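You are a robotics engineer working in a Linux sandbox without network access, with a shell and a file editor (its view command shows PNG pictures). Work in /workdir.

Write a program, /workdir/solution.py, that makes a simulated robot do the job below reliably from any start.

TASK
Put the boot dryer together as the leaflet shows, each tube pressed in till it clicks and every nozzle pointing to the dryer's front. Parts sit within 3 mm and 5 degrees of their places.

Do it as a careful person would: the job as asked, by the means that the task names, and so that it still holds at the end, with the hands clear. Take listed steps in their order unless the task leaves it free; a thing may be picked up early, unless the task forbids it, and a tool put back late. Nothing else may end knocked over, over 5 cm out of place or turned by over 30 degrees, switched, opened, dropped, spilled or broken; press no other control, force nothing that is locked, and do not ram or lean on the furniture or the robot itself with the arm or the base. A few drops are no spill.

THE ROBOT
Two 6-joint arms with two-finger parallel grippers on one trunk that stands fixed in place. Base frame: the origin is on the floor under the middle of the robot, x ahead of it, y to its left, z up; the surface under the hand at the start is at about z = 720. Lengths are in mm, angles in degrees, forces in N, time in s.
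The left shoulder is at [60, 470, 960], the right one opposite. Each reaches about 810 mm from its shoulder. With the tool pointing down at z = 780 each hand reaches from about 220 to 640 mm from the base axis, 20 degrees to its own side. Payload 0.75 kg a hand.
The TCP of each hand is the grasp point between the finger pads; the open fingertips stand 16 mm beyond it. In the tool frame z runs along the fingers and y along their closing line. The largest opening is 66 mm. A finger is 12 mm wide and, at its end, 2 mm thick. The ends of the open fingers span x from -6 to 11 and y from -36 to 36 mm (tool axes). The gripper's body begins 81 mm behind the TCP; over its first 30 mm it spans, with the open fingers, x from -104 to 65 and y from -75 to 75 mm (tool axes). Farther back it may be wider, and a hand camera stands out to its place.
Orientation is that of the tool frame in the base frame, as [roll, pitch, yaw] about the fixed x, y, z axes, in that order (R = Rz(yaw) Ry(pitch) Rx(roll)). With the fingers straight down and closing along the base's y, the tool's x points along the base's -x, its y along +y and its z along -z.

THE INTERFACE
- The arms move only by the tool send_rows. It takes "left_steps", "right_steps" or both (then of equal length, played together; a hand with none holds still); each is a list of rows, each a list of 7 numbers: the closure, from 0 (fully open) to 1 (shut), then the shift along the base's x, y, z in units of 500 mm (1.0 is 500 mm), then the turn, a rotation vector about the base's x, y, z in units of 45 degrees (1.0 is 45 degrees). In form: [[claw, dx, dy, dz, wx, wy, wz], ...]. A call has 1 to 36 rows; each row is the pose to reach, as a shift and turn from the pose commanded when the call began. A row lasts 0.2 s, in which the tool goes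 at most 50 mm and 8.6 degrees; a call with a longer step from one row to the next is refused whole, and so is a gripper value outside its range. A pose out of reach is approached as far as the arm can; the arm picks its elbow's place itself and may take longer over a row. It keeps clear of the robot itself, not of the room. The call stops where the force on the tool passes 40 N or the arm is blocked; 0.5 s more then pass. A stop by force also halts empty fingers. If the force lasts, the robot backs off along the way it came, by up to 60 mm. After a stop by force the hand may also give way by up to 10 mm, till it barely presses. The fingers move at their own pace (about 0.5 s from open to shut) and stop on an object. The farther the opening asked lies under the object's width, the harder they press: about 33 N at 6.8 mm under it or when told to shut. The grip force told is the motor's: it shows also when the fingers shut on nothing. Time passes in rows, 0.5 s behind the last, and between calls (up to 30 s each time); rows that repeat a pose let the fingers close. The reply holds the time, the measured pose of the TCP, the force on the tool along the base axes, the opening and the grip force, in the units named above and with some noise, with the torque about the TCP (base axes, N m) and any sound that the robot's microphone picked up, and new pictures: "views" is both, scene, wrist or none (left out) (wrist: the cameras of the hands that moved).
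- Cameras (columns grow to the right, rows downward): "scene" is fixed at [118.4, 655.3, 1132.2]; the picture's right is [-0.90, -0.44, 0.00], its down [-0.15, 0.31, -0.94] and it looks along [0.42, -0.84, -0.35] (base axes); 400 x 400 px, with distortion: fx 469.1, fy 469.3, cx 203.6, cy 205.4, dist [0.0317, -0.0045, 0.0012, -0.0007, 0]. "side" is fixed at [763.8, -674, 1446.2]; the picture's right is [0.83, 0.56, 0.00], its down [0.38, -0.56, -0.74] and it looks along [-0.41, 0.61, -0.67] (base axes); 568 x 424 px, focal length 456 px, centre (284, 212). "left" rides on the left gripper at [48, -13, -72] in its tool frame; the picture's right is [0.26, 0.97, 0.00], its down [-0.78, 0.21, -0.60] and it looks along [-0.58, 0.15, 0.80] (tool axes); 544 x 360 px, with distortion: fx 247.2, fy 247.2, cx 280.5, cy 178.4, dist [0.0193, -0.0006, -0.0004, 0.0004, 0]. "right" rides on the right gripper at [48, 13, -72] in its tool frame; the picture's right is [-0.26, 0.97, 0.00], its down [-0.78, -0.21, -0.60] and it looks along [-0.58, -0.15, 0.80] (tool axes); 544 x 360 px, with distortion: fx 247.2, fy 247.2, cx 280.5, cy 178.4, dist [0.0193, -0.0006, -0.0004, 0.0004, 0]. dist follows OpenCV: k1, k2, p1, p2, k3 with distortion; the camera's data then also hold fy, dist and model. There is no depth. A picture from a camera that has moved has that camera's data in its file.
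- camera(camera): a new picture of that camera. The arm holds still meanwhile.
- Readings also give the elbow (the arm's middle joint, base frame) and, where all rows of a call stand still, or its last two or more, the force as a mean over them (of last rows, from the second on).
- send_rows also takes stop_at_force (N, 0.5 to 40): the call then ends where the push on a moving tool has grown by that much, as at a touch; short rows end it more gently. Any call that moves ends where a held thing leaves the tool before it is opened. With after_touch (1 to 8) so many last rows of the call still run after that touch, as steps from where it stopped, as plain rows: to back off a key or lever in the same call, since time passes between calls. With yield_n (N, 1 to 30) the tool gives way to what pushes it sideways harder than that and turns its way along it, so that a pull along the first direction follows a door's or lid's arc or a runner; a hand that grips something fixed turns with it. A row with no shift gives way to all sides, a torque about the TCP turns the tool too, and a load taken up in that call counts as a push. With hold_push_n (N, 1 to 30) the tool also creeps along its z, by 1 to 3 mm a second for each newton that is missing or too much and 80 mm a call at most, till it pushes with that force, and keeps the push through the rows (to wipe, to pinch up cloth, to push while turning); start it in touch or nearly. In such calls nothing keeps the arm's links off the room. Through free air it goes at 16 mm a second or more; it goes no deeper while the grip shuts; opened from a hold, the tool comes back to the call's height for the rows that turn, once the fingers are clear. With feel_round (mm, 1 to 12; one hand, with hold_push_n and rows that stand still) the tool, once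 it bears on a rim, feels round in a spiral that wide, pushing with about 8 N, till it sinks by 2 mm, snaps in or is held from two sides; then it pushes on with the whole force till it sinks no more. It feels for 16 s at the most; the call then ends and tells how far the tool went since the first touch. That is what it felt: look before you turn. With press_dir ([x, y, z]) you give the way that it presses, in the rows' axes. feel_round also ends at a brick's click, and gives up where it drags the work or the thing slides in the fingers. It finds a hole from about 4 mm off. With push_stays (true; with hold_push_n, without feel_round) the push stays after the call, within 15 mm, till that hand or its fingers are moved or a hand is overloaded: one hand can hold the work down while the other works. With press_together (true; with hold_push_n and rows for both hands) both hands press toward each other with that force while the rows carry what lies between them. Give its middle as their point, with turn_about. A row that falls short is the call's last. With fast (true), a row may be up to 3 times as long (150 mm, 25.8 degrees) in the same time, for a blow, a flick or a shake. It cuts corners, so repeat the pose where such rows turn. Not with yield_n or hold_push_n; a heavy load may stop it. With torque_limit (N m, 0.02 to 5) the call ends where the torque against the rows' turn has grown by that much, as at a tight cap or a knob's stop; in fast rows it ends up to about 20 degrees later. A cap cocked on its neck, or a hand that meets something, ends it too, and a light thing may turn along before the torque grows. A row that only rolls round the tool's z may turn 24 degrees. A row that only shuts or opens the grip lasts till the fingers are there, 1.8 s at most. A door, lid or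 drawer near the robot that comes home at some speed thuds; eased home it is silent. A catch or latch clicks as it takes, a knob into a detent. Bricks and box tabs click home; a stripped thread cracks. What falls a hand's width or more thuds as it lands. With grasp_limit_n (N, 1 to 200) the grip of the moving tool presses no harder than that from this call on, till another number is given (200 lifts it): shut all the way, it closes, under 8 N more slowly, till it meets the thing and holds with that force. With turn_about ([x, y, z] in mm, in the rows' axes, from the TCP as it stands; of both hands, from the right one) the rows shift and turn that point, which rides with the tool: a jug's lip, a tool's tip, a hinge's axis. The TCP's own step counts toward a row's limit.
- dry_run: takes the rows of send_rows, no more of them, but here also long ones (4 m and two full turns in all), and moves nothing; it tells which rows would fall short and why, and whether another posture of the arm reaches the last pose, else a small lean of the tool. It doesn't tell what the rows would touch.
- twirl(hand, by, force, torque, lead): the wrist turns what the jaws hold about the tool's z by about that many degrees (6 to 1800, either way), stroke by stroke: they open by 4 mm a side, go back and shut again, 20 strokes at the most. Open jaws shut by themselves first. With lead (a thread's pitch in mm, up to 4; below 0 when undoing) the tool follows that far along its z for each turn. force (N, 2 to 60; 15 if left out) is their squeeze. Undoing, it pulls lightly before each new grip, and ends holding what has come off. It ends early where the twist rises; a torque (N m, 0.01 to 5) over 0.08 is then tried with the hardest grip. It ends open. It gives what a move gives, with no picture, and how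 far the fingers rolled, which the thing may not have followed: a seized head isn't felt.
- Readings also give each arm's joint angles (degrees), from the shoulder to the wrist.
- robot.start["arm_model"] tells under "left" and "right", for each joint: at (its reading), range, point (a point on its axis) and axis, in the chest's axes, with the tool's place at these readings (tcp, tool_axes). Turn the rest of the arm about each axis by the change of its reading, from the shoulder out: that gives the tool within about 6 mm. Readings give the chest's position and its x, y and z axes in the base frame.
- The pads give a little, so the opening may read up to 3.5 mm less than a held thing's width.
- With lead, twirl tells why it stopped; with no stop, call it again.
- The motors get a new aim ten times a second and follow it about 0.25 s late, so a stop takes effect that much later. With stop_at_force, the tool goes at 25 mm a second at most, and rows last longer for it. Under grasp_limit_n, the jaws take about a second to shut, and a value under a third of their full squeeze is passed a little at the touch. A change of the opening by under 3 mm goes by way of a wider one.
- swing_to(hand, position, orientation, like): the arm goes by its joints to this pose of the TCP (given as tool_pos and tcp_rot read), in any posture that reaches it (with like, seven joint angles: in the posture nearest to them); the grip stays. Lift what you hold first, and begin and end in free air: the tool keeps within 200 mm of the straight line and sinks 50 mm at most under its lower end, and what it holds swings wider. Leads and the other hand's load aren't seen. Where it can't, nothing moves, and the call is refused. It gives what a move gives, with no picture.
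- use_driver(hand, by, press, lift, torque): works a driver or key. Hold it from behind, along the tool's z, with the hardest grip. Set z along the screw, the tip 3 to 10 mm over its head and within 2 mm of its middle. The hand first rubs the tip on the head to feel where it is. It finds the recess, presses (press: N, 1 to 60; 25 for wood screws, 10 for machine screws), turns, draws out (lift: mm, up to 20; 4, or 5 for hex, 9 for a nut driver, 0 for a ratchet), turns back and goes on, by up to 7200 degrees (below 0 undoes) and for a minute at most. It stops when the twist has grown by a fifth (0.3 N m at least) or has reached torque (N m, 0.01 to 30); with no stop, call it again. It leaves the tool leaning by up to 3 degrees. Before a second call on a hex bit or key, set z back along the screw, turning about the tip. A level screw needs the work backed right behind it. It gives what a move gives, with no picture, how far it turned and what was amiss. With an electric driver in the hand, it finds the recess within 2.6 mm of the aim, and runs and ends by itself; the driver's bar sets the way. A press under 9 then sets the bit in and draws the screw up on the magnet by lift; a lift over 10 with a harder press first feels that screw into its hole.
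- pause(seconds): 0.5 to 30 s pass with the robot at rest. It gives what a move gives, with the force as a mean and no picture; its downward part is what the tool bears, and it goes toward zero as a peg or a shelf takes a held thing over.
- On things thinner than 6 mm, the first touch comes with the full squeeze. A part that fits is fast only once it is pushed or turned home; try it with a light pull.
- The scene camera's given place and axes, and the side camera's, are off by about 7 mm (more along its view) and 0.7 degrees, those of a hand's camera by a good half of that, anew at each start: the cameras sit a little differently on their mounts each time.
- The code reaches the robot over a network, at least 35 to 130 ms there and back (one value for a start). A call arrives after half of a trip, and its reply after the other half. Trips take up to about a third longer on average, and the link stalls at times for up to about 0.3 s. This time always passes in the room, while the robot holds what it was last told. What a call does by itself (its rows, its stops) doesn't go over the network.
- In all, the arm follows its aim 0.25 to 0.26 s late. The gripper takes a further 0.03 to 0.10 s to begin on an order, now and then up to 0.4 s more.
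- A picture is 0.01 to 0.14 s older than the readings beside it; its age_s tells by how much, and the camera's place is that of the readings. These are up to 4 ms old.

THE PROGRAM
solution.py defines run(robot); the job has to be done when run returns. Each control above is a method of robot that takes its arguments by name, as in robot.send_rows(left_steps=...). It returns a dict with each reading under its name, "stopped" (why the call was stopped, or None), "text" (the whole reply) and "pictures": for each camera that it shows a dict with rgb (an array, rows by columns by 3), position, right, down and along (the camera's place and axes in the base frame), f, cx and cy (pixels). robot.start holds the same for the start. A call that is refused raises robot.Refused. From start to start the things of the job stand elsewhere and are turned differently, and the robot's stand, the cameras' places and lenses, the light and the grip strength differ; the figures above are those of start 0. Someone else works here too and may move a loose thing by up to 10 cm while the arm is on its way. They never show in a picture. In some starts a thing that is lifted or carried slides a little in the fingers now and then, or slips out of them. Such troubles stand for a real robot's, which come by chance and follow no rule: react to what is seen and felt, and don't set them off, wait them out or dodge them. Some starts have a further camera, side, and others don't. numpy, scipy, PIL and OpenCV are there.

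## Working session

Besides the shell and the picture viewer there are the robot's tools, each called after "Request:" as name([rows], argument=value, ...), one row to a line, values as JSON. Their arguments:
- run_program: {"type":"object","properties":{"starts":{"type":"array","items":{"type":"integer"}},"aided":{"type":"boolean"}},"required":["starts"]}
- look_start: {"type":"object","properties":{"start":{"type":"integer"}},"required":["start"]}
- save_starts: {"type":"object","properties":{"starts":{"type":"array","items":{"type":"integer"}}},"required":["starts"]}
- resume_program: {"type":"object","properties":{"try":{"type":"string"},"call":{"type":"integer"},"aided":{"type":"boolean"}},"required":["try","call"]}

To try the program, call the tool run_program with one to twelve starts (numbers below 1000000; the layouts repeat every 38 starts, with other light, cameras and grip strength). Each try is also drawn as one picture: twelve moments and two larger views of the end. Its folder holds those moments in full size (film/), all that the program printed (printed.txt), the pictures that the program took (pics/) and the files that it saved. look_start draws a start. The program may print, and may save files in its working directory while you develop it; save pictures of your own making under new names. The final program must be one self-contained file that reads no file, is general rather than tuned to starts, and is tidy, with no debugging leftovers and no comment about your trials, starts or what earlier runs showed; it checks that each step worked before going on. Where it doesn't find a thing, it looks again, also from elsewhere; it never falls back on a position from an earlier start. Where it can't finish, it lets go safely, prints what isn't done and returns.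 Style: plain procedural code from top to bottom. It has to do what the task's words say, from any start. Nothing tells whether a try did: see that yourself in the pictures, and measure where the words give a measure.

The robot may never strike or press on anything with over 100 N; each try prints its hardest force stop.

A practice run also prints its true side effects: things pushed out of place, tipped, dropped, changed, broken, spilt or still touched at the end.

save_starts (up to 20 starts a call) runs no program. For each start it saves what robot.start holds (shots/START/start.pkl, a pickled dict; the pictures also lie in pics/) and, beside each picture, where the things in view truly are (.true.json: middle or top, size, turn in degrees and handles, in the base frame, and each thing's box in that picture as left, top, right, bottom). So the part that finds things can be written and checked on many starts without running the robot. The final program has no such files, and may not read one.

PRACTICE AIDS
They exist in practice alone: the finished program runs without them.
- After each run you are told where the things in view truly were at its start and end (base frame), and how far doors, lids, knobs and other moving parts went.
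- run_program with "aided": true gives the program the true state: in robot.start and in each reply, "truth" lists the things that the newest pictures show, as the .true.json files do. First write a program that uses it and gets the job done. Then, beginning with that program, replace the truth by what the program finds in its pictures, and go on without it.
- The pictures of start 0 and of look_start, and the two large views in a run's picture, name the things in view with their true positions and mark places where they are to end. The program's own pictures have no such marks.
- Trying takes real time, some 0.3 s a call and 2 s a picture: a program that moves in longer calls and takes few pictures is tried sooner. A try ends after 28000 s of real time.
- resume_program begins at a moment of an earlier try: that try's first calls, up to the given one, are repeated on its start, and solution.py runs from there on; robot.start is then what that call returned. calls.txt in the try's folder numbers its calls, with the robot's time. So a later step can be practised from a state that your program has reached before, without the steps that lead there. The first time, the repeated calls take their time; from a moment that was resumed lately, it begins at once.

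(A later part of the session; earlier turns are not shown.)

Request:
run_program(starts=[114,115,116,117,118,119,120,121,122,123,124,125], aided=false)

```text
start 114: the program ran to its end; ended at 683 s after 377 calls; force stops 0; side effects: none; picture: runs/021_start114/film.png
truly, at the start (base frame, mm): orange nozzle middle [511.0, -305.0, 781.0], turned -55.0 degrees; orange nozzle middle [402.0, -415.0, 781.0], turned -30.0 degrees; teal nozzle middle [520.0, -394.0, 774.0], turned -140.0 degrees; teal nozzle middle [403.0, -292.0, 774.0], turned -115.0 degrees; long dryer tube middle [525.0, 240.0, 809.0], turned -90.0 degrees; long dryer tube middle [378.0, 135.0, 809.0], turned -122.0 degrees; short dryer tube middle [525.0, 135.0, 777.0], turned -90.0 degrees; short dryer tube middle [410.0, 240.0, 777.0], turned -90.0 degrees; boot dryer base middle [470.0, -80.0, 769.0], turned -90.0 degrees; boot dryer work board middle [440.0, -80.0, 735.0], turned -90.0 degrees
truly, at the end (base frame, mm): orange nozzle middle [496.0, -154.0, 978.0], turned -91.0 degrees; orange nozzle middle [496.0, -5.0, 978.0], turned -89.0 degrees; teal nozzle middle [423.0, -125.0, 905.0], turned -90.0 degrees; teal nozzle middle [423.0, -35.0, 905.0], turned -89.0 degrees; long dryer tube middle [513.0, -5.0, 869.0], turned -12.0 degrees; long dryer tube middle [513.0, -155.0, 869.0], turned -102.0 degrees; short dryer tube middle [431.0, -35.0, 836.0], turned -97.0 degrees; short dryer tube middle [431.0, -125.0, 836.0], turned -18.0 degrees

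start 115: the program ran to its end; ended at 846 s after 451 calls; force stops 0; side effects: none; picture: runs/021_start115/film.png
truly, at the start (base frame, mm): orange nozzle middle [511.0, -155.0, 781.0], turned -55.0 degrees; orange nozzle middle [402.0, -265.0, 781.0], turned -30.0 degrees; teal nozzle middle [520.0, -244.0, 774.0], turned -140.0 degrees; teal nozzle middle [403.0, -142.0, 774.0], turned -115.0 degrees; long dryer tube middle [525.0, 390.0, 809.0], turned -90.0 degrees; long dryer tube middle [323.0, 201.0, 749.0], turned -47.0 degrees; short dryer tube middle [525.0, 285.0, 777.0], turned -90.0 degrees; short dryer tube middle [410.0, 390.0, 777.0], turned -90.0 degrees; boot dryer base middle [470.0, 70.0, 769.0], turned -90.0 degrees; boot dryer work board middle [440.0, 70.0, 735.0], turned -90.0 degrees
truly, at the end (base frame, mm): orange nozzle middle [496.0, -5.0, 978.0], turned -90.0 degrees; orange nozzle middle [496.0, 145.0, 978.0], turned -89.0 degrees; teal nozzle middle [422.0, 25.0, 905.0], turned -90.0 degrees; teal nozzle middle [423.0, 115.0, 905.0], turned -91.0 degrees; long dryer tube middle [512.0, -5.0, 869.0], turned -93.0 degrees; long dryer tube middle [513.0, 145.0, 869.0], turned -54.0 degrees; short dryer tube middle [431.0, 115.0, 836.0], turned -37.0 degrees; short dryer tube middle [430.0, 25.0, 836.0], turned 5.0 degrees

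start 116: the program ran to its end; ended at 637 s after 379 calls; force stops 0; side effects: none; picture: runs/021_start116/film.png
truly, at the start (base frame, mm): orange nozzle middle [461.0, -305.0, 781.0], turned -55.0 degrees; orange nozzle middle [352.0, -415.0, 781.0], turned -30.0 degrees; teal nozzle middle [470.0, -394.0, 774.0], turned -140.0 degrees; teal nozzle middle [353.0, -292.0, 774.0], turned -115.0 degrees; long dryer tube middle [475.0, 240.0, 809.0], turned -90.0 degrees; long dryer tube middle [360.0, 135.0, 809.0], turned -90.0 degrees; short dryer tube middle [475.0, 135.0, 777.0], turned -90.0 degrees; short dryer tube middle [360.0, 240.0, 777.0], turned -90.0 degrees; boot dryer base middle [420.0, -80.0, 769.0], turned -90.0 degrees; boot dryer work board middle [390.0, -80.0, 735.0], turned -90.0 degrees; leaflet middle [687.0, -119.0, 853.0], turned -92.0 degrees
truly, at the end (base frame, mm): orange nozzle middle [446.0, -155.0, 978.0], turned -90.0 degrees; orange nozzle middle [446.0, -5.0, 978.0], turned -90.0 degrees; teal nozzle middle [373.0, -35.0, 905.0], turned -90.0 degrees; teal nozzle middle [373.0, -125.0, 905.0], turned -90.0 degrees; long dryer tube middle [463.0, -5.0, 869.0], turned 0.0 degrees; long dryer tube middle [463.0, -155.0, 869.0], turned -39.0 degrees; short dryer tube middle [381.0, -35.0, 836.0], turned -101.0 degrees; short dryer tube middle [381.0, -125.0, 836.0], turned -161.0 degrees

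start 117: the program ran to its end; ended at 694 s after 389 calls; force stops 0; side effects: none; picture: runs/021_start117/film.png
truly, at the start (base frame, mm): orange nozzle middle [461.0, -255.0, 781.0], turned -55.0 degrees; orange nozzle middle [352.0, -365.0, 781.0], turned -30.0 degrees; teal nozzle middle [470.0, -344.0, 774.0], turned -140.0 degrees; teal nozzle middle [353.0, -242.0, 774.0], turned -115.0 degrees; long dryer tube middle [475.0, 290.0, 809.0], turned -90.0 degrees; long dryer tube middle [360.0, 185.0, 809.0], turned -90.0 degrees; short dryer tube middle [475.0, 185.0, 777.0], turned -90.0 degrees; short dryer tube middle [360.0, 290.0, 777.0], turned -90.0 degrees; boot dryer base middle [420.0, -30.0, 769.0], turned -90.0 degrees; boot dryer work board middle [390.0, -30.0, 735.0], turned -90.0 degrees; leaflet middle [674.0, -107.0, 853.0], turned -93.0 degrees
truly, at the end (base frame, mm): orange nozzle middle [446.0, -105.0, 978.0], turned -92.0 degrees; orange nozzle middle [445.0, 44.0, 978.0], turned -88.0 degrees; teal nozzle middle [372.0, -75.0, 905.0], turned -90.0 degrees; teal nozzle middle [373.0, 15.0, 905.0], turned -90.0 degrees; long dryer tube middle [462.0, -105.0, 869.0], turned -66.0 degrees; long dryer tube middle [462.0, 45.0, 869.0], turned 142.0 degrees; short dryer tube middle [380.0, 15.0, 836.0], turned -101.0 degrees; short dryer tube middle [380.0, -75.0, 836.0], turned 12.0 degrees

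start 118: the program ran to its end; ended at 759 s after 424 calls; force stops 0; side effects: none; picture: runs/021_start118/film.png
truly, at the start (base frame, mm): orange nozzle middle [511.0, -205.0, 781.0], turned -55.0 degrees; orange nozzle middle [402.0, -315.0, 781.0], turned -30.0 degrees; teal nozzle middle [520.0, -294.0, 774.0], turned -140.0 degrees; teal nozzle middle [403.0, -192.0, 774.0], turned -115.0 degrees; long dryer tube middle [525.0, 340.0, 809.0], turned -90.0 degrees; long dryer tube middle [410.0, 235.0, 809.0], turned -90.0 degrees; short dryer tube middle [525.0, 235.0, 777.0], turned -90.0 degrees; short dryer tube middle [410.0, 340.0, 777.0], turned -90.0 degrees; boot dryer base middle [470.0, 20.0, 769.0], turned -90.0 degrees; boot dryer work board middle [440.0, 20.0, 735.0], turned -90.0 degrees; leaflet middle [747.0, 35.0, 853.0], turned -84.0 degrees
truly, at the end (base frame, mm): orange nozzle middle [496.0, -55.0, 978.0], turned -89.0 degrees; orange nozzle middle [496.0, 95.0, 978.0], turned -89.0 degrees; teal nozzle middle [424.0, -25.0, 905.0], turned -90.0 degrees; teal nozzle middle [423.0, 65.0, 905.0], turned -90.0 degrees; long dryer tube middle [513.0, -55.0, 869.0], turned -84.0 degrees; long dryer tube middle [513.0, 95.0, 869.0], turned -91.0 degrees; short dryer tube middle [431.0, 65.0, 836.0], turned -35.0 degrees; short dryer tube middle [431.0, -25.0, 836.0], turned -6.0 degrees

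start 119: the program ran to its end; ended at 783 s after 437 calls; force stops 0; side effects: none; picture: runs/021_start119/film.png
truly, at the start (base frame, mm): orange nozzle middle [411.0, -205.0, 781.0], turned -55.0 degrees; orange nozzle middle [302.0, -315.0, 781.0], turned -30.0 degrees; teal nozzle middle [420.0, -294.0, 774.0], turned -140.0 degrees; teal nozzle middle [303.0, -192.0, 774.0], turned -115.0 degrees; long dryer tube middle [425.0, 340.0, 809.0], turned -90.0 degrees; long dryer tube middle [310.0, 235.0, 809.0], turned -90.0 degrees; short dryer tube middle [425.0, 235.0, 777.0], turned -90.0 degrees; short dryer tube middle [310.0, 340.0, 777.0], turned -90.0 degrees; boot dryer base middle [370.0, 20.0, 769.0], turned -90.0 degrees; boot dryer work board middle [340.0, 20.0, 735.0], turned -90.0 degrees
truly, at the end (base frame, mm): orange nozzle middle [395.0, -55.0, 978.0], turned -89.0 degrees; orange nozzle middle [395.0, 96.0, 978.0], turned -91.0 degrees; teal nozzle middle [323.0, 66.0, 905.0], turned -90.0 degrees; teal nozzle middle [322.0, -24.0, 905.0], turned -90.0 degrees; long dryer tube middle [412.0, -54.0, 869.0], turned -64.0 degrees; long dryer tube middle [412.0, 96.0, 869.0], turned 92.0 degrees; short dryer tube middle [330.0, -24.0, 836.0], turned 23.0 degrees; short dryer tube middle [330.0, 66.0, 836.0], turned -153.0 degrees

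start 120: the program ran to its end; ended at 828 s after 444 calls; force stops 0; side effects: none; picture: runs/021_start120/film.png
truly, at the start (base frame, mm): orange nozzle middle [561.0, -255.0, 781.0], turned -55.0 degrees; orange nozzle middle [452.0, -365.0, 781.0], turned -30.0 degrees; teal nozzle middle [570.0, -344.0, 774.0], turned -140.0 degrees; teal nozzle middle [453.0, -242.0, 774.0], turned -115.0 degrees; long dryer tube middle [575.0, 290.0, 809.0], turned -90.0 degrees; long dryer tube middle [460.0, 185.0, 809.0], turned -90.0 degrees; short dryer tube middle [575.0, 185.0, 777.0], turned -90.0 degrees; short dryer tube middle [460.0, 290.0, 777.0], turned -90.0 degrees; boot dryer base middle [520.0, -30.0, 769.0], turned -90.0 degrees; boot dryer work board middle [490.0, -30.0, 735.0], turned -90.0 degrees
truly, at the end (base frame, mm): orange nozzle middle [546.0, -105.0, 978.0], turned -90.0 degrees; orange nozzle middle [546.0, 45.0, 978.0], turned -89.0 degrees; teal nozzle middle [473.0, -75.0, 905.0], turned -90.0 degrees; teal nozzle middle [473.0, 15.0, 905.0], turned -90.0 degrees; long dryer tube middle [563.0, -105.0, 869.0], turned 26.0 degrees; long dryer tube middle [562.0, 45.0, 869.0], turned -176.0 degrees; short dryer tube middle [480.0, 15.0, 836.0], turned -26.0 degrees; short dryer tube middle [481.0, -75.0, 836.0], turned 12.0 degrees

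start 121: the program ran to its end; ended at 771 s after 431 calls; force stops 0; side effects: none; picture: runs/021_start121/film.png
truly, at the start (base frame, mm): orange nozzle middle [511.0, -254.0, 781.0], turned -55.0 degrees; orange nozzle middle [338.0, -312.0, 749.0], turned -81.0 degrees; teal nozzle middle [520.0, -344.0, 774.0], turned -140.0 degrees; teal nozzle middle [403.0, -242.0, 774.0], turned -115.0 degrees; long dryer tube middle [525.0, 290.0, 809.0], turned -90.0 degrees; long dryer tube middle [410.0, 185.0, 809.0], turned -90.0 degrees; short dryer tube middle [525.0, 185.0, 777.0], turned -90.0 degrees; short dryer tube middle [410.0, 290.0, 777.0], turned -90.0 degrees; boot dryer base middle [470.0, -30.0, 769.0], turned -90.0 degrees; boot dryer work board middle [440.0, -30.0, 735.0], turned -90.0 degrees
truly, at the end (base frame, mm): orange nozzle middle [496.0, -105.0, 978.0], turned -89.0 degrees; orange nozzle middle [497.0, 45.0, 978.0], turned -90.0 degrees; teal nozzle middle [423.0, -75.0, 905.0], turned -91.0 degrees; teal nozzle middle [424.0, 15.0, 905.0], turned -90.0 degrees; long dryer tube middle [513.0, -105.0, 869.0], turned -75.0 degrees; long dryer tube middle [513.0, 45.0, 869.0], turned 177.0 degrees; short dryer tube middle [431.0, 15.0, 836.0], turned -36.0 degrees; short dryer tube middle [431.0, -75.0, 836.0], turned -149.0 degrees

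start 122: the program ran to its end; ended at 711 s after 405 calls; force stops 0; side effects: none; picture: runs/021_start122/film.png
truly, at the start (base frame, mm): orange nozzle middle [461.0, -304.0, 781.0], turned -55.0 degrees; orange nozzle middle [352.0, -414.0, 781.0], turned -30.0 degrees; teal nozzle middle [470.0, -394.0, 774.0], turned -140.0 degrees; teal nozzle middle [353.0, -292.0, 774.0], turned -115.0 degrees; long dryer tube middle [475.0, 240.0, 809.0], turned -90.0 degrees; long dryer tube middle [360.0, 135.0, 809.0], turned -90.0 degrees; short dryer tube middle [475.0, 135.0, 777.0], turned -90.0 degrees; short dryer tube middle [360.0, 240.0, 777.0], turned -90.0 degrees; boot dryer base middle [420.0, -80.0, 769.0], turned -90.0 degrees; boot dryer work board middle [390.0, -80.0, 735.0], turned -90.0 degrees; leaflet middle [680.0, -150.0, 853.0], turned -94.0 degrees
truly, at the end (base frame, mm): orange nozzle middle [446.0, -156.0, 978.0], turned -87.0 degrees; orange nozzle middle [446.0, -4.0, 978.0], turned -90.0 degrees; teal nozzle middle [373.0, -34.0, 905.0], turned -89.0 degrees; teal nozzle middle [373.0, -124.0, 905.0], turned -89.0 degrees; long dryer tube middle [462.0, -4.0, 869.0], turned -1.0 degrees; long dryer tube middle [462.0, -154.0, 869.0], turned -40.0 degrees; short dryer tube middle [380.0, -34.0, 836.0], turned -102.0 degrees; short dryer tube middle [380.0, -124.0, 836.0], turned -162.0 degrees

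start 123: the program ran to its end; ended at 632 s after 374 calls; force stops 0; side effects: none; picture: runs/021_start123/film.png
truly, at the start (base frame, mm): orange nozzle middle [461.0, -255.0, 781.0], turned -55.0 degrees; orange nozzle middle [352.0, -365.0, 781.0], turned -30.0 degrees; teal nozzle middle [470.0, -344.0, 774.0], turned -140.0 degrees; teal nozzle middle [353.0, -242.0, 774.0], turned -115.0 degrees; long dryer tube middle [475.0, 290.0, 809.0], turned -90.0 degrees; long dryer tube middle [360.0, 185.0, 809.0], turned -90.0 degrees; short dryer tube middle [475.0, 185.0, 777.0], turned -90.0 degrees; short dryer tube middle [360.0, 290.0, 777.0], turned -90.0 degrees; boot dryer base middle [420.0, -30.0, 769.0], turned -90.0 degrees; boot dryer work board middle [390.0, -30.0, 735.0], turned -90.0 degrees; leaflet middle [696.0, -99.0, 853.0], turned -94.0 degrees
truly, at the end (base frame, mm): orange nozzle middle [445.0, -104.0, 978.0], turned -91.0 degrees; orange nozzle middle [445.0, 45.0, 978.0], turned -89.0 degrees; teal nozzle middle [372.0, -75.0, 905.0], turned -90.0 degrees; teal nozzle middle [372.0, 15.0, 905.0], turned -90.0 degrees; long dryer tube middle [462.0, -105.0, 869.0], turned -14.0 degrees; long dryer tube middle [462.0, 45.0, 869.0], turned -89.0 degrees; short dryer tube middle [380.0, 16.0, 836.0], turned -46.0 degrees; short dryer tube middle [380.0, -74.0, 836.0], turned 19.0 degrees

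start 124: the program ran to its end; ended at 718 s after 410 calls; force stops 0; side effects: none; picture: runs/021_start124/film.png
truly, at the start (base frame, mm): orange nozzle middle [511.0, -205.0, 781.0], turned -55.0 degrees; orange nozzle middle [402.0, -315.0, 781.0], turned -30.0 degrees; teal nozzle middle [520.0, -294.0, 774.0], turned -140.0 degrees; teal nozzle middle [403.0, -192.0, 774.0], turned -115.0 degrees; long dryer tube middle [525.0, 340.0, 809.0], turned -90.0 degrees; long dryer tube middle [410.0, 235.0, 809.0], turned -90.0 degrees; short dryer tube middle [525.0, 235.0, 777.0], turned -90.0 degrees; short dryer tube middle [410.0, 340.0, 777.0], turned -90.0 degrees; boot dryer base middle [470.0, 20.0, 769.0], turned -90.0 degrees; boot dryer work board middle [440.0, 20.0, 735.0], turned -90.0 degrees; leaflet middle [724.0, 30.0, 853.0], turned -89.0 degrees
truly, at the end (base frame, mm): orange nozzle middle [496.0, -55.0, 978.0], turned -90.0 degrees; orange nozzle middle [496.0, 95.0, 978.0], turned -89.0 degrees; teal nozzle middle [423.0, -25.0, 905.0], turned -90.0 degrees; teal nozzle middle [423.0, 65.0, 905.0], turned -89.0 degrees; long dryer tube middle [513.0, -55.0, 869.0], turned -89.0 degrees; long dryer tube middle [512.0, 95.0, 869.0], turned -90.0 degrees; short dryer tube middle [430.0, 65.0, 836.0], turned -34.0 degrees; short dryer tube middle [431.0, -25.0, 836.0], turned -3.0 degrees

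start 125: the program ran to its end; ended at 804 s after 411 calls; force stops 0; side effects: none; picture: runs/021_start125/film.png
truly, at the start (base frame, mm): orange nozzle middle [461.0, -205.0, 781.0], turned -55.0 degrees; orange nozzle middle [352.0, -315.0, 781.0], turned -30.0 degrees; teal nozzle middle [470.0, -294.0, 774.0], turned -140.0 degrees; teal nozzle middle [353.0, -192.0, 774.0], turned -115.0 degrees; long dryer tube middle [475.0, 340.0, 809.0], turned -90.0 degrees; long dryer tube middle [259.0, 171.0, 749.0], turned -59.0 degrees; short dryer tube middle [475.0, 235.0, 777.0], turned -90.0 degrees; short dryer tube middle [360.0, 340.0, 777.0], turned -90.0 degrees; boot dryer base middle [420.0, 20.0, 769.0], turned -90.0 degrees; boot dryer work board middle [390.0, 20.0, 735.0], turned -90.0 degrees; leaflet middle [682.0, -15.0, 853.0], turned -90.0 degrees
truly, at the end (base frame, mm): orange nozzle middle [446.0, -55.0, 978.0], turned -89.0 degrees; orange nozzle middle [446.0, 96.0, 978.0], turned -93.0 degrees; teal nozzle middle [373.0, -24.0, 905.0], turned -90.0 degrees; teal nozzle middle [373.0, 66.0, 905.0], turned -90.0 degrees; long dryer tube middle [462.0, -55.0, 869.0], turned -75.0 degrees; long dryer tube middle [462.0, 95.0, 869.0], turned 104.0 degrees; short dryer tube middle [380.0, -25.0, 836.0], turned 5.0 degrees; short dryer tube middle [380.0, 65.0, 836.0], turned 15.0 degrees
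```

```bash
cd /workdir; for d in runs/021_*; do echo $d: $(cat $d/printed.txt | wc -c) $(ls $d | tr '\n' ' '); done; head -20 runs/021_start125/calls.txt
```

```text
runs/021_start114: 0 calls.txt film film.png pics printed.txt solution.py
runs/021_start115: 0 calls.txt film film.png pics printed.txt solution.py
runs/021_start116: 0 calls.txt film film.png pics printed.txt solution.py
runs/021_start117: 0 calls.txt film film.png pics printed.txt solution.py
runs/021_start118: 0 calls.txt film film.png pics printed.txt solution.py
runs/021_start119: 0 calls.txt film film.png pics printed.txt solution.py
runs/021_start120: 0 calls.txt film film.png pics printed.txt solution.py
runs/021_start121: 0 calls.txt film film.png pics printed.txt solution.py
runs/021_start122: 0 calls.txt film film.png pics printed.txt solution.py
runs/021_start123: 0 calls.txt film film.png pics printed.txt solution.py
runs/021_start124: 0 calls.txt film film.png pics printed.txt solution.py
runs/021_start125: 0 calls.txt film film.png pics printed.txt solution.py
1 15.8 s send_rows
2 19.6 s send_rows
3 20.6 s send_rows
4 20.6 s camera
5 26.5 s send_rows
6 27.4 s send_rows
7 27.5 s camera
8 32.1 s send_rows
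9 35.5 s send_rows
10 36.5 s send_rows
11 36.5 s camera
12 42.7 s send_rows
13 43.7 s send_rows
14 43.7 s camera
15 76.9 s send_rows
16 81.1 s send_rows
17 81.2 s camera
18 83.1 s send_rows
19 83.2 s camera
20 90.1 s send_rows
```

View /workdir/runs/021_start125/film.png

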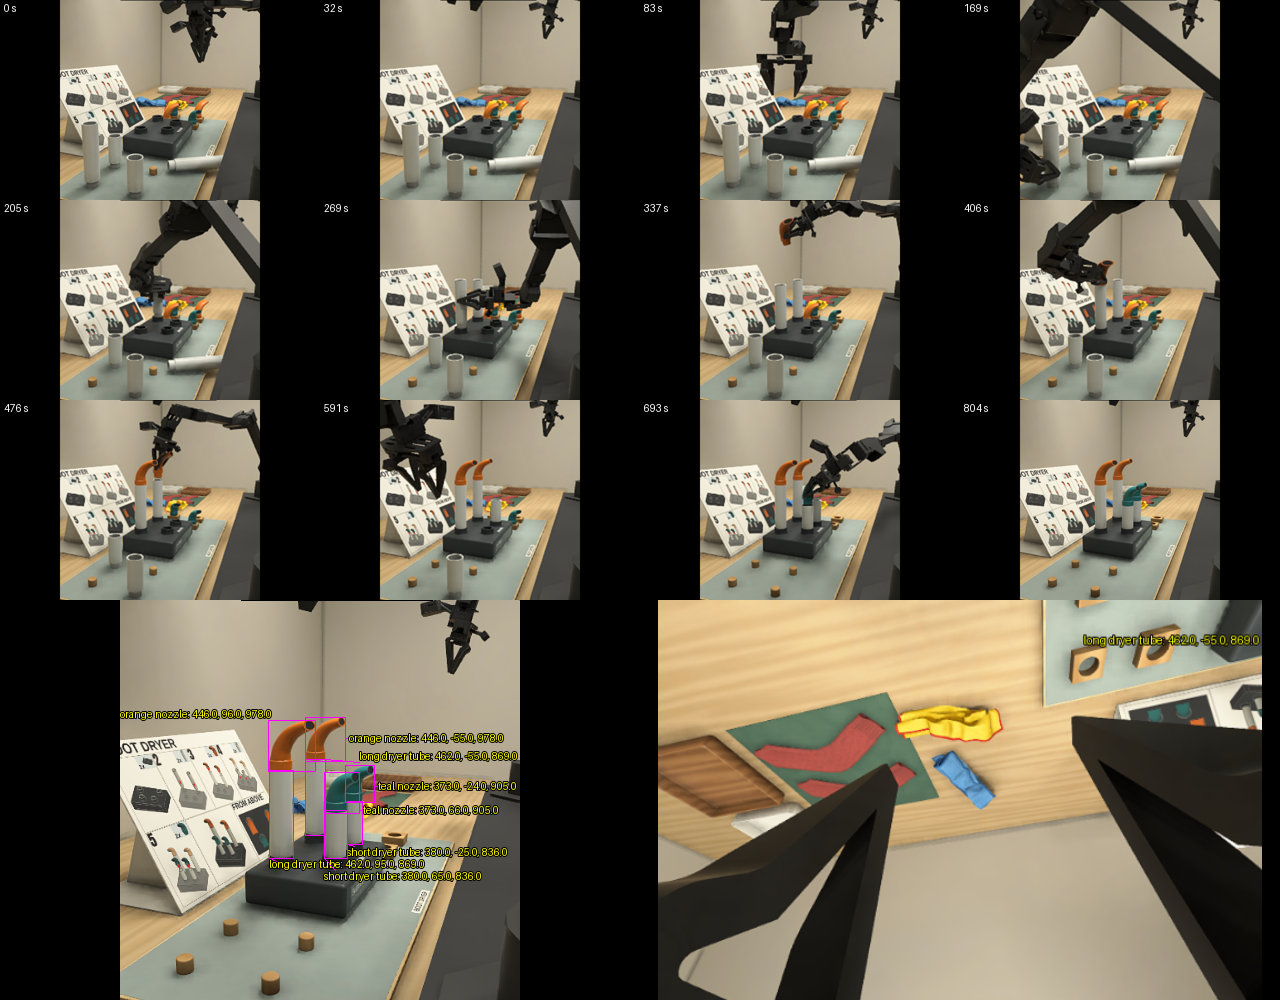

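Request:
run_program(starts=[126,127,128,129,130,131,132,133,134,135,136,137], aided=false)

```text
start 126: the program ran to its end; ended at 585 s after 365 calls; force stops 0; side effects: none; picture: runs/022_start126/film.png
truly, at the start (base frame, mm): orange nozzle middle [461.0, -255.0, 781.0], turned -55.0 degrees; orange nozzle middle [352.0, -365.0, 781.0], turned -30.0 degrees; teal nozzle middle [470.0, -344.0, 774.0], turned -140.0 degrees; teal nozzle middle [353.0, -242.0, 774.0], turned -115.0 degrees; long dryer tube middle [475.0, 290.0, 809.0], turned -90.0 degrees; long dryer tube middle [360.0, 185.0, 809.0], turned -90.0 degrees; short dryer tube middle [475.0, 185.0, 777.0], turned -90.0 degrees; short dryer tube middle [360.0, 290.0, 777.0], turned -90.0 degrees; boot dryer base middle [420.0, -30.0, 769.0], turned -90.0 degrees; boot dryer work board middle [390.0, -30.0, 735.0], turned -90.0 degrees; leaflet middle [698.0, 50.0, 853.0], turned -100.0 degrees
truly, at the end (base frame, mm): orange nozzle middle [446.0, -105.0, 978.0], turned -90.0 degrees; orange nozzle middle [446.0, 45.0, 978.0], turned -89.0 degrees; teal nozzle middle [373.0, -75.0, 905.0], turned -90.0 degrees; teal nozzle middle [373.0, 15.0, 905.0], turned -90.0 degrees; long dryer tube middle [462.0, -105.0, 869.0], turned -62.0 degrees; long dryer tube middle [463.0, 45.0, 869.0], turned 126.0 degrees; short dryer tube middle [380.0, 15.0, 836.0], turned -42.0 degrees; short dryer tube middle [380.0, -75.0, 836.0], turned -177.0 degrees

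start 127: the program ran to its end; ended at 680 s after 403 calls; force stops 0; side effects: none; picture: runs/022_start127/film.png
truly, at the start (base frame, mm): orange nozzle middle [461.0, -205.0, 781.0], turned -55.0 degrees; orange nozzle middle [352.0, -315.0, 781.0], turned -30.0 degrees; teal nozzle middle [470.0, -294.0, 774.0], turned -140.0 degrees; teal nozzle middle [353.0, -192.0, 774.0], turned -115.0 degrees; long dryer tube middle [475.0, 340.0, 809.0], turned -90.0 degrees; long dryer tube middle [360.0, 235.0, 809.0], turned -90.0 degrees; short dryer tube middle [475.0, 235.0, 777.0], turned -90.0 degrees; short dryer tube middle [360.0, 340.0, 777.0], turned -90.0 degrees; boot dryer base middle [420.0, 20.0, 769.0], turned -90.0 degrees; boot dryer work board middle [390.0, 20.0, 735.0], turned -90.0 degrees; leaflet middle [683.0, 31.0, 853.0], turned -94.0 degrees
truly, at the end (base frame, mm): orange nozzle middle [446.0, -55.0, 978.0], turned -90.0 degrees; orange nozzle middle [445.0, 96.0, 978.0], turned -92.0 degrees; teal nozzle middle [373.0, -24.0, 905.0], turned -90.0 degrees; teal nozzle middle [373.0, 65.0, 905.0], turned -90.0 degrees; long dryer tube middle [462.0, -55.0, 869.0], turned -74.0 degrees; long dryer tube middle [462.0, 95.0, 869.0], turned 105.0 degrees; short dryer tube middle [380.0, -25.0, 836.0], turned 2.0 degrees; short dryer tube middle [380.0, 65.0, 836.0], turned 24.0 degrees

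start 128: the program ran to its end; ended at 746 s after 437 calls; force stops 0; side effects: none; picture: runs/022_start128/film.png
truly, at the start (base frame, mm): orange nozzle middle [461.0, -155.0, 781.0], turned -55.0 degrees; orange nozzle middle [352.0, -265.0, 781.0], turned -30.0 degrees; teal nozzle middle [470.0, -244.0, 774.0], turned -140.0 degrees; teal nozzle middle [353.0, -142.0, 774.0], turned -115.0 degrees; long dryer tube middle [475.0, 390.0, 809.0], turned -90.0 degrees; long dryer tube middle [360.0, 285.0, 809.0], turned -90.0 degrees; short dryer tube middle [475.0, 285.0, 777.0], turned -90.0 degrees; short dryer tube middle [360.0, 390.0, 777.0], turned -90.0 degrees; boot dryer base middle [420.0, 70.0, 769.0], turned -90.0 degrees; boot dryer work board middle [390.0, 70.0, 735.0], turned -90.0 degrees; leaflet middle [691.0, 97.0, 853.0], turned -85.0 degrees
truly, at the end (base frame, mm): orange nozzle middle [447.0, -5.0, 978.0], turned -88.0 degrees; orange nozzle middle [446.0, 145.0, 978.0], turned -88.0 degrees; teal nozzle middle [374.0, 25.0, 905.0], turned -90.0 degrees; teal nozzle middle [373.0, 115.0, 905.0], turned -91.0 degrees; long dryer tube middle [463.0, -5.0, 869.0], turned -73.0 degrees; long dryer tube middle [463.0, 145.0, 869.0], turned 104.0 degrees; short dryer tube middle [381.0, 25.0, 836.0], turned 1.0 degrees; short dryer tube middle [381.0, 115.0, 836.0], turned -173.0 degrees

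start 129: the program ran to its end; ended at 694 s after 423 calls; force stops 0; side effects: none; picture: runs/022_start129/film.png
truly, at the start (base frame, mm): orange nozzle middle [511.0, -204.0, 781.0], turned -55.0 degrees; orange nozzle middle [402.0, -314.0, 781.0], turned -30.0 degrees; teal nozzle middle [520.0, -294.0, 774.0], turned -140.0 degrees; teal nozzle middle [403.0, -192.0, 774.0], turned -115.0 degrees; long dryer tube middle [525.0, 340.0, 809.0], turned -90.0 degrees; long dryer tube middle [410.0, 235.0, 809.0], turned -90.0 degrees; short dryer tube middle [525.0, 235.0, 777.0], turned -90.0 degrees; short dryer tube middle [410.0, 340.0, 777.0], turned -90.0 degrees; boot dryer base middle [470.0, 20.0, 769.0], turned -90.0 degrees; boot dryer work board middle [440.0, 20.0, 735.0], turned -90.0 degrees
truly, at the end (base frame, mm): orange nozzle middle [496.0, -55.0, 978.0], turned -88.0 degrees; orange nozzle middle [496.0, 95.0, 978.0], turned -88.0 degrees; teal nozzle middle [423.0, -25.0, 905.0], turned -90.0 degrees; teal nozzle middle [423.0, 65.0, 905.0], turned -90.0 degrees; long dryer tube middle [513.0, -55.0, 869.0], turned -71.0 degrees; long dryer tube middle [512.0, 95.0, 869.0], turned -93.0 degrees; short dryer tube middle [431.0, 65.0, 836.0], turned -31.0 degrees; short dryer tube middle [431.0, -25.0, 836.0], turned 16.0 degrees

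start 130: the program ran to its end; ended at 611 s after 366 calls; force stops 0; side effects: none; picture: runs/022_start130/film.png
truly, at the start (base frame, mm): orange nozzle middle [511.0, -355.0, 781.0], turned -55.0 degrees; orange nozzle middle [402.0, -465.0, 781.0], turned -30.0 degrees; teal nozzle middle [520.0, -444.0, 774.0], turned -140.0 degrees; teal nozzle middle [403.0, -342.0, 774.0], turned -115.0 degrees; long dryer tube middle [525.0, 190.0, 809.0], turned -90.0 degrees; long dryer tube middle [410.0, 85.0, 809.0], turned -90.0 degrees; short dryer tube middle [525.0, 85.0, 777.0], turned -90.0 degrees; short dryer tube middle [410.0, 190.0, 777.0], turned -90.0 degrees; boot dryer base middle [470.0, -130.0, 769.0], turned -90.0 degrees; boot dryer work board middle [440.0, -130.0, 735.0], turned -90.0 degrees
truly, at the end (base frame, mm): orange nozzle middle [496.0, -204.0, 978.0], turned -91.0 degrees; orange nozzle middle [496.0, -55.0, 978.0], turned -89.0 degrees; teal nozzle middle [423.0, -85.0, 905.0], turned -90.0 degrees; teal nozzle middle [423.0, -174.0, 905.0], turned -90.0 degrees; long dryer tube middle [513.0, -55.0, 869.0], turned -23.0 degrees; long dryer tube middle [512.0, -205.0, 869.0], turned 2.0 degrees; short dryer tube middle [430.0, -175.0, 836.0], turned -143.0 degrees; short dryer tube middle [431.0, -85.0, 836.0], turned -144.0 degrees

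start 131: the program ran to its end; ended at 858 s after 530 calls; force stops 0; side effects: none; picture: runs/022_start131/film.png
truly, at the start (base frame, mm): orange nozzle middle [411.0, -155.0, 781.0], turned -55.0 degrees; orange nozzle middle [302.0, -265.0, 781.0], turned -30.0 degrees; teal nozzle middle [420.0, -244.0, 774.0], turned -140.0 degrees; teal nozzle middle [303.0, -142.0, 774.0], turned -115.0 degrees; long dryer tube middle [425.0, 390.0, 809.0], turned -90.0 degrees; long dryer tube middle [310.0, 285.0, 809.0], turned -90.0 degrees; short dryer tube middle [425.0, 285.0, 777.0], turned -90.0 degrees; short dryer tube middle [310.0, 390.0, 777.0], turned -90.0 degrees; boot dryer base middle [370.0, 70.0, 769.0], turned -90.0 degrees; boot dryer work board middle [340.0, 70.0, 735.0], turned -90.0 degrees; leaflet middle [647.0, 46.0, 853.0], turned -100.0 degrees
truly, at the end (base frame, mm): orange nozzle middle [396.0, -4.0, 978.0], turned -89.0 degrees; orange nozzle middle [396.0, 146.0, 978.0], turned -90.0 degrees; teal nozzle middle [323.0, 116.0, 905.0], turned -90.0 degrees; teal nozzle middle [324.0, 26.0, 905.0], turned -90.0 degrees; long dryer tube middle [413.0, -4.0, 869.0], turned -90.0 degrees; long dryer tube middle [413.0, 146.0, 869.0], turned -71.0 degrees; short dryer tube middle [331.0, 26.0, 836.0], turned 36.0 degrees; short dryer tube middle [331.0, 116.0, 836.0], turned 42.0 degrees; yellow duster middle [485.0, -498.0, 740.0]

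start 132: the program ran to its end; ended at 1234 s after 374 calls; force stops 0; side effects: dryer nozzle long2 on the floor; picture: runs/022_start132/film.png
truly, at the start (base frame, mm): orange nozzle middle [561.0, -155.0, 781.0], turned -55.0 degrees; orange nozzle middle [452.0, -265.0, 781.0], turned -30.0 degrees; teal nozzle middle [570.0, -244.0, 774.0], turned -140.0 degrees; teal nozzle middle [453.0, -142.0, 774.0], turned -115.0 degrees; long dryer tube middle [575.0, 390.0, 809.0], turned -90.0 degrees; long dryer tube middle [460.0, 285.0, 809.0], turned -90.0 degrees; short dryer tube middle [575.0, 285.0, 777.0], turned -90.0 degrees; short dryer tube middle [460.0, 390.0, 777.0], turned -90.0 degrees; boot dryer base middle [520.0, 70.0, 769.0], turned -90.0 degrees; boot dryer work board middle [490.0, 70.0, 735.0], turned -90.0 degrees; leaflet middle [798.0, 40.0, 853.0], turned -82.0 degrees
truly, at the end (base frame, mm): orange nozzle middle [546.0, 145.0, 978.0], turned -91.0 degrees; orange nozzle middle [-72.0, -589.0, 18.0], turned 11.0 degrees; teal nozzle middle [570.0, -244.0, 774.0], turned -140.0 degrees; teal nozzle middle [453.0, -142.0, 774.0], turned -115.0 degrees; long dryer tube middle [562.0, -5.0, 869.0], turned -89.0 degrees; long dryer tube middle [562.0, 145.0, 869.0], turned 125.0 degrees; short dryer tube middle [575.0, 285.0, 777.0], turned -90.0 degrees; short dryer tube middle [460.0, 390.0, 777.0], turned -90.0 degrees
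Not done: the right orange nozzle is not in its place.
Not done: the right short tube is not in its place.
Not done: the left short tube is not in its place.
Not done: the left teal nozzle is not in its place.
Not done: the right teal nozzle is not in its place.

start 133: the program ran to its end; ended at 772 s after 466 calls; force stops 0; side effects: none; picture: runs/022_start133/film.png
truly, at the start (base frame, mm): orange nozzle middle [461.0, -155.0, 781.0], turned -55.0 degrees; orange nozzle middle [352.0, -265.0, 781.0], turned -30.0 degrees; teal nozzle middle [470.0, -244.0, 774.0], turned -140.0 degrees; teal nozzle middle [353.0, -142.0, 774.0], turned -115.0 degrees; long dryer tube middle [475.0, 390.0, 809.0], turned -90.0 degrees; long dryer tube middle [360.0, 285.0, 809.0], turned -90.0 degrees; short dryer tube middle [475.0, 285.0, 777.0], turned -90.0 degrees; short dryer tube middle [360.0, 390.0, 777.0], turned -90.0 degrees; boot dryer base middle [420.0, 70.0, 769.0], turned -90.0 degrees; boot dryer work board middle [390.0, 70.0, 735.0], turned -90.0 degrees
truly, at the end (base frame, mm): orange nozzle middle [446.0, -5.0, 978.0], turned -88.0 degrees; orange nozzle middle [446.0, 145.0, 978.0], turned -88.0 degrees; teal nozzle middle [373.0, 26.0, 905.0], turned -90.0 degrees; teal nozzle middle [373.0, 115.0, 905.0], turned -90.0 degrees; long dryer tube middle [463.0, -5.0, 869.0], turned -76.0 degrees; long dryer tube middle [463.0, 145.0, 869.0], turned -89.0 degrees; short dryer tube middle [381.0, 25.0, 836.0], turned 6.0 degrees; short dryer tube middle [381.0, 115.0, 836.0], turned 15.0 degrees

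start 134: the program ran to its end; ended at 669 s after 399 calls; force stops 0; side effects: none; picture: runs/022_start134/film.png
truly, at the start (base frame, mm): orange nozzle middle [461.0, -304.0, 781.0], turned -55.0 degrees; orange nozzle middle [352.0, -414.0, 781.0], turned -30.0 degrees; teal nozzle middle [470.0, -394.0, 774.0], turned -140.0 degrees; teal nozzle middle [353.0, -292.0, 774.0], turned -115.0 degrees; long dryer tube middle [475.0, 240.0, 809.0], turned -90.0 degrees; long dryer tube middle [360.0, 135.0, 809.0], turned -90.0 degrees; short dryer tube middle [475.0, 135.0, 777.0], turned -90.0 degrees; short dryer tube middle [360.0, 240.0, 777.0], turned -90.0 degrees; boot dryer base middle [420.0, -80.0, 769.0], turned -90.0 degrees; boot dryer work board middle [390.0, -80.0, 735.0], turned -90.0 degrees
truly, at the end (base frame, mm): orange nozzle middle [446.0, -155.0, 978.0], turned -90.0 degrees; orange nozzle middle [446.0, -5.0, 978.0], turned -91.0 degrees; teal nozzle middle [373.0, -35.0, 905.0], turned -89.0 degrees; teal nozzle middle [373.0, -125.0, 905.0], turned -91.0 degrees; long dryer tube middle [463.0, -5.0, 869.0], turned 1.0 degrees; long dryer tube middle [463.0, -155.0, 869.0], turned -48.0 degrees; short dryer tube middle [381.0, -35.0, 836.0], turned -105.0 degrees; short dryer tube middle [381.0, -125.0, 836.0], turned -159.0 degrees

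start 135: the program ran to its end; ended at 870 s after 508 calls; force stops 0; side effects: none; picture: runs/022_start135/film.png
truly, at the start (base frame, mm): orange nozzle middle [411.0, -154.0, 781.0], turned -55.0 degrees; orange nozzle middle [302.0, -264.0, 781.0], turned -30.0 degrees; teal nozzle middle [420.0, -244.0, 774.0], turned -140.0 degrees; teal nozzle middle [303.0, -142.0, 774.0], turned -115.0 degrees; long dryer tube middle [425.0, 390.0, 809.0], turned -90.0 degrees; long dryer tube middle [310.0, 285.0, 809.0], turned -90.0 degrees; short dryer tube middle [425.0, 285.0, 777.0], turned -90.0 degrees; short dryer tube middle [310.0, 390.0, 777.0], turned -90.0 degrees; boot dryer base middle [370.0, 70.0, 769.0], turned -90.0 degrees; boot dryer work board middle [340.0, 70.0, 735.0], turned -90.0 degrees; leaflet middle [650.0, 65.0, 853.0], turned -100.0 degrees
truly, at the end (base frame, mm): orange nozzle middle [395.0, -5.0, 978.0], turned -90.0 degrees; orange nozzle middle [396.0, 146.0, 978.0], turned -90.0 degrees; teal nozzle middle [322.0, 115.0, 905.0], turned -90.0 degrees; teal nozzle middle [322.0, 26.0, 905.0], turned -90.0 degrees; long dryer tube middle [412.0, -5.0, 869.0], turned -88.0 degrees; long dryer tube middle [412.0, 145.0, 869.0], turned -69.0 degrees; short dryer tube middle [330.0, 25.0, 836.0], turned -7.0 degrees; short dryer tube middle [330.0, 115.0, 836.0], turned 38.0 degrees; yellow duster middle [485.0, -498.0, 740.0]

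start 136: the program ran to its end; ended at 727 s after 409 calls; force stops 0; side effects: none; picture: runs/022_start136/film.png
truly, at the start (base frame, mm): orange nozzle middle [411.0, -305.0, 781.0], turned -55.0 degrees; orange nozzle middle [302.0, -415.0, 781.0], turned -30.0 degrees; teal nozzle middle [420.0, -394.0, 774.0], turned -140.0 degrees; teal nozzle middle [303.0, -292.0, 774.0], turned -115.0 degrees; long dryer tube middle [425.0, 240.0, 809.0], turned -90.0 degrees; long dryer tube middle [290.0, 115.0, 810.0], turned 24.0 degrees; short dryer tube middle [425.0, 135.0, 777.0], turned -90.0 degrees; short dryer tube middle [310.0, 240.0, 777.0], turned -90.0 degrees; boot dryer base middle [370.0, -80.0, 769.0], turned -90.0 degrees; boot dryer work board middle [340.0, -80.0, 735.0], turned -90.0 degrees; leaflet middle [627.0, -75.0, 853.0], turned -89.0 degrees
truly, at the end (base frame, mm): orange nozzle middle [396.0, -155.0, 978.0], turned -89.0 degrees; orange nozzle middle [395.0, -5.0, 978.0], turned -91.0 degrees; teal nozzle middle [322.0, -35.0, 905.0], turned -90.0 degrees; teal nozzle middle [322.0, -125.0, 905.0], turned -90.0 degrees; long dryer tube middle [412.0, -5.0, 869.0], turned 0.0 degrees; long dryer tube middle [412.0, -155.0, 869.0], turned 24.0 degrees; short dryer tube middle [330.0, -35.0, 836.0], turned -112.0 degrees; short dryer tube middle [330.0, -125.0, 836.0], turned 15.0 degrees

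start 137: the program ran to its end; ended at 808 s after 509 calls; force stops 0; side effects: none; picture: runs/022_start137/film.png
truly, at the start (base frame, mm): orange nozzle middle [547.0, -319.0, 781.0], turned 94.0 degrees; orange nozzle middle [452.0, -415.0, 781.0], turned -30.0 degrees; teal nozzle middle [570.0, -394.0, 774.0], turned -140.0 degrees; teal nozzle middle [453.0, -292.0, 774.0], turned -115.0 degrees; long dryer tube middle [575.0, 240.0, 809.0], turned -90.0 degrees; long dryer tube middle [460.0, 135.0, 809.0], turned -90.0 degrees; short dryer tube middle [575.0, 135.0, 777.0], turned -90.0 degrees; short dryer tube middle [460.0, 240.0, 777.0], turned -90.0 degrees; boot dryer base middle [520.0, -80.0, 769.0], turned -90.0 degrees; boot dryer work board middle [490.0, -80.0, 735.0], turned -90.0 degrees
truly, at the end (base frame, mm): orange nozzle middle [546.0, -155.0, 978.0], turned -90.0 degrees; orange nozzle middle [547.0, -5.0, 978.0], turned -90.0 degrees; teal nozzle middle [474.0, -124.0, 905.0], turned -91.0 degrees; teal nozzle middle [474.0, -34.0, 905.0], turned -90.0 degrees; long dryer tube middle [564.0, -5.0, 869.0], turned -80.0 degrees; long dryer tube middle [563.0, -155.0, 869.0], turned -72.0 degrees; short dryer tube middle [481.0, -35.0, 836.0], turned -107.0 degrees; short dryer tube middle [481.0, -125.0, 836.0], turned 175.0 degrees
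```

View /workdir/runs/022_start132/film.png

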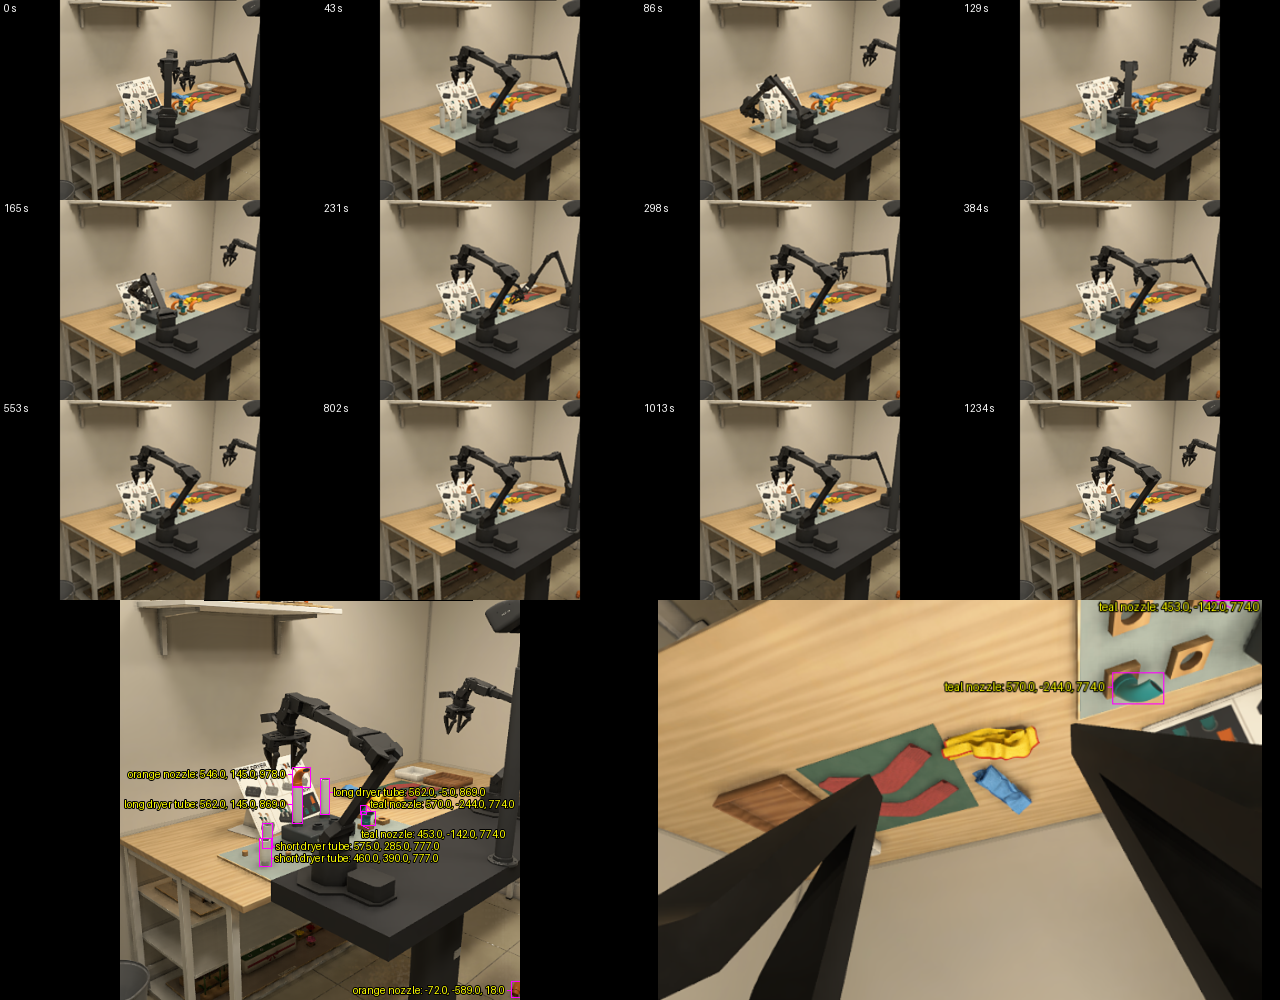

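```bash
cd /workdir; cat tools/pics.py; cat dev/replay.py; ls runs/022_start132/pics | grep png | tr '\n' ' '; sed -n 125,220p runs/022_start132/calls.txt | tr '\n' ';'
```

```text
import sys,cv2,glob,numpy as np
run=sys.argv[1];fs=sorted(glob.glob(f'runs/{run}/pics/*.png'),key=lambda f:int(f.split('/')[-1].split('_')[0]))
ims=[]
for n in sys.argv[2:]:
    f=min(fs,key=lambda f:abs(int(f.split('/')[-1].split('_')[0])-int(n)));im=cv2.resize(cv2.imread(f),(544,360))
    cv2.putText(im,f.split('/')[-1],(5,350),0,.6,(0,255,0),2);ims.append(im)
while len(ims)%3: ims.append(ims[0]*0)
cv2.imwrite('v/o.jpg',np.vstack([np.hstack(ims[i:i+3]) for i in range(0,len(ims),3)]),[1,92])
import sys,pickle,glob,cv2,numpy as np
sys.path.insert(0,'/workdir/dev')
import core as S,harness as H
class Spy: pass
def load(run,n,state=True):
    d=pickle.load(open(glob.glob(f'/workdir/runs/{run}{"" if "_start" in run else "*"}/st_{int(n):03d}.pkl')[0],'rb'))
    if state:
        S.THINGS[:]=d['THINGS'];S.SEATS[:]=d.get('SEATS',[]);S.ARMS.update(d['ARMS']);S.NOW.update(stand=d['stand'],reply=d['reply'],clicks=0)
    rgb=cv2.imdecode(d['jpg'],1);v=d['view'];L=v['lens']
    view=S.make_view(dict(rgb=rgb,f=L[0,0],fy=L[1,1],cx=L[0,2],cy=L[1,2]))
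    view.update(v);S.mask_fingers(view,v['hand'])
    view['holds']=d['ARMS'][v['hand']]['holds']
    spy=Spy();spy.truth=d['truth'];spy.board=d['board']
    return view,spy
def line(view,spy):
    return ' '.join(f"{t['kind'][:2]}{'*' if t['state']=='held' else ''}:{t['match']:.2f}/{t['count']}"+(H.err(S,spy,t) if t['count']>60 else '') for t in S.known_things(view['hand']) if t.get('count',0)>15)
000_left.png 000_right.png 000_scene.png 000_side.png 005_left.png 009_left.png 014_right.png 018_right.png 023_left.png 025_left.png 028_left.png 031_left.png 033_left.png 036_left.png 039_left.png 041_left.png 043_left.png 047_left.png 066_left.png 070_left.png 072_left.png 076_left.png 078_left.png 080_left.png 083_left.png 087_left.png 089_left.png 091_left.png 095_left.png 112_left.png 116_right.png 118_right.png 122_right.png 124_right.png 126_right.png 133_right.png 137_right.png 141_right.png 145_right.png 148_right.png 152_right.png 155_right.png 159_right.png 164_left.png 168_left.png 172_right.png 174_right.png 176_right.png 178_right.png 183_left.png 186_left.png 190_right.png 192_right.png 194_right.png 196_right.png 201_left.png 204_left.png 207_left.png 211_right.png 213_right.png 216_right.png 218_right.png 220_right.png 222_right.png 224_right.png 226_right.png 228_right.png 231_right.png 252_right.png 255_right.png 259_left.png 261_left.png 264_left.png 266_left.png 268_left.png 270_left.png 274_left.png 276_left.png 278_left.png 281_left.png 300_left.png 303_left.png 307_left.png 310_left.png 314_right.png 317_right.png 322_left.png 325_right.png 327_right.png 329_right.png 331_right.png 335_right.png 339_left.png 343_left.png 347_right.png 350_left.png 352_left.png 357_right.png 361_left.png 366_right.png 370_left.png 373_left.png 377_right.png 381_right.png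 385_left.png 389_right.png 394_left.png 397_left.png 401_right.png 405_left.png 407_left.png 411_right.png 415_left.png 420_right.png 125 299.1 s send_rows;126 299.2 s camera;127 311.4 s send_rows;128 312.4 s send_rows;129 312.5 s camera;130 325.6 s send_rows;131 326.6 s send_rows;132 326.7 s camera;133 343.8 s send_rows;134 348.8 s send_rows;135 349.8 s send_rows;136 349.9 s camera;137 362.3 s send_rows;138 363.3 s send_rows;139 363.4 s camera;140 379.2 s send_rows;141 383.8 s send_rows;142 383.9 s camera;143 385.4 s send_rows;144 385.5 s camera;145 391.1 s send_rows;146 391.2 s camera;147 392.8 s send_rows;148 392.8 s camera;149 427.2 s send_rows;150 431.1 s send_rows;151 432.1 s send_rows;152 432.2 s camera;153 443.9 s send_rows;154 444.9 s send_rows;155 445.0 s camera;156 464.9 s send_rows;157 470.2 s send_rows;158 470.3 s camera;159 471.9 s send_rows;160 471.9 s camera;161 477.5 s send_rows;162 477.6 s camera;163 479.3 s send_rows;164 479.4 s camera;165 514.4 s send_rows;166 517.5 s send_rows;167 518.5 s send_rows;168 518.6 s camera;169 529.5 s send_rows;170 530.5 s send_rows;171 530.6 s camera;172 537.1 s send_rows;173 538.1 s send_rows;174 538.2 s camera;175 553.4 s send_rows;176 558.0 s send_rows;177 558.1 s camera;178 560.0 s send_rows;179 560.1 s camera;180 562.0 s send_rows;181 563.0 s send_rows;182 563.1 s camera;183 564.8 s send_rows;184 564.9 s camera;185 566.6 s send_rows;186 566.7 s camera;187 569.6 s send_rows;188 569.7 s camera;189 574.9 s send_rows;190 575.0 s camera;191 576.8 s send_rows;192 576.9 s camera;193 578.6 s send_rows;194 578.7 s camera;195 580.1 s send_rows;196 581.1 s send_rows;197 581.2 s camera;198 582.5 s send_rows;199 583.5 s send_rows;200 584.6 s send_rows;201 585.6 s send_rows;202 586.6 s send_rows;203 587.6 s send_rows;204 588.6 s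 send_rows;205 589.6 s send_rows;206 590.7 s send_rows;207 591.7 s send_rows;208 592.7 s send_rows;209 593.7 s send_rows;210 594.7 s send_rows;211 595.8 s send_rows;212 596.8 s send_rows;213 597.8 s send_rows;214 598.8 s send_rows;215 599.8 s send_rows;216 601.0 s send_rows;217 601.1 s camera;218 603.6 s send_rows;219 605.6 s send_rows;220 605.7 s camera;
```

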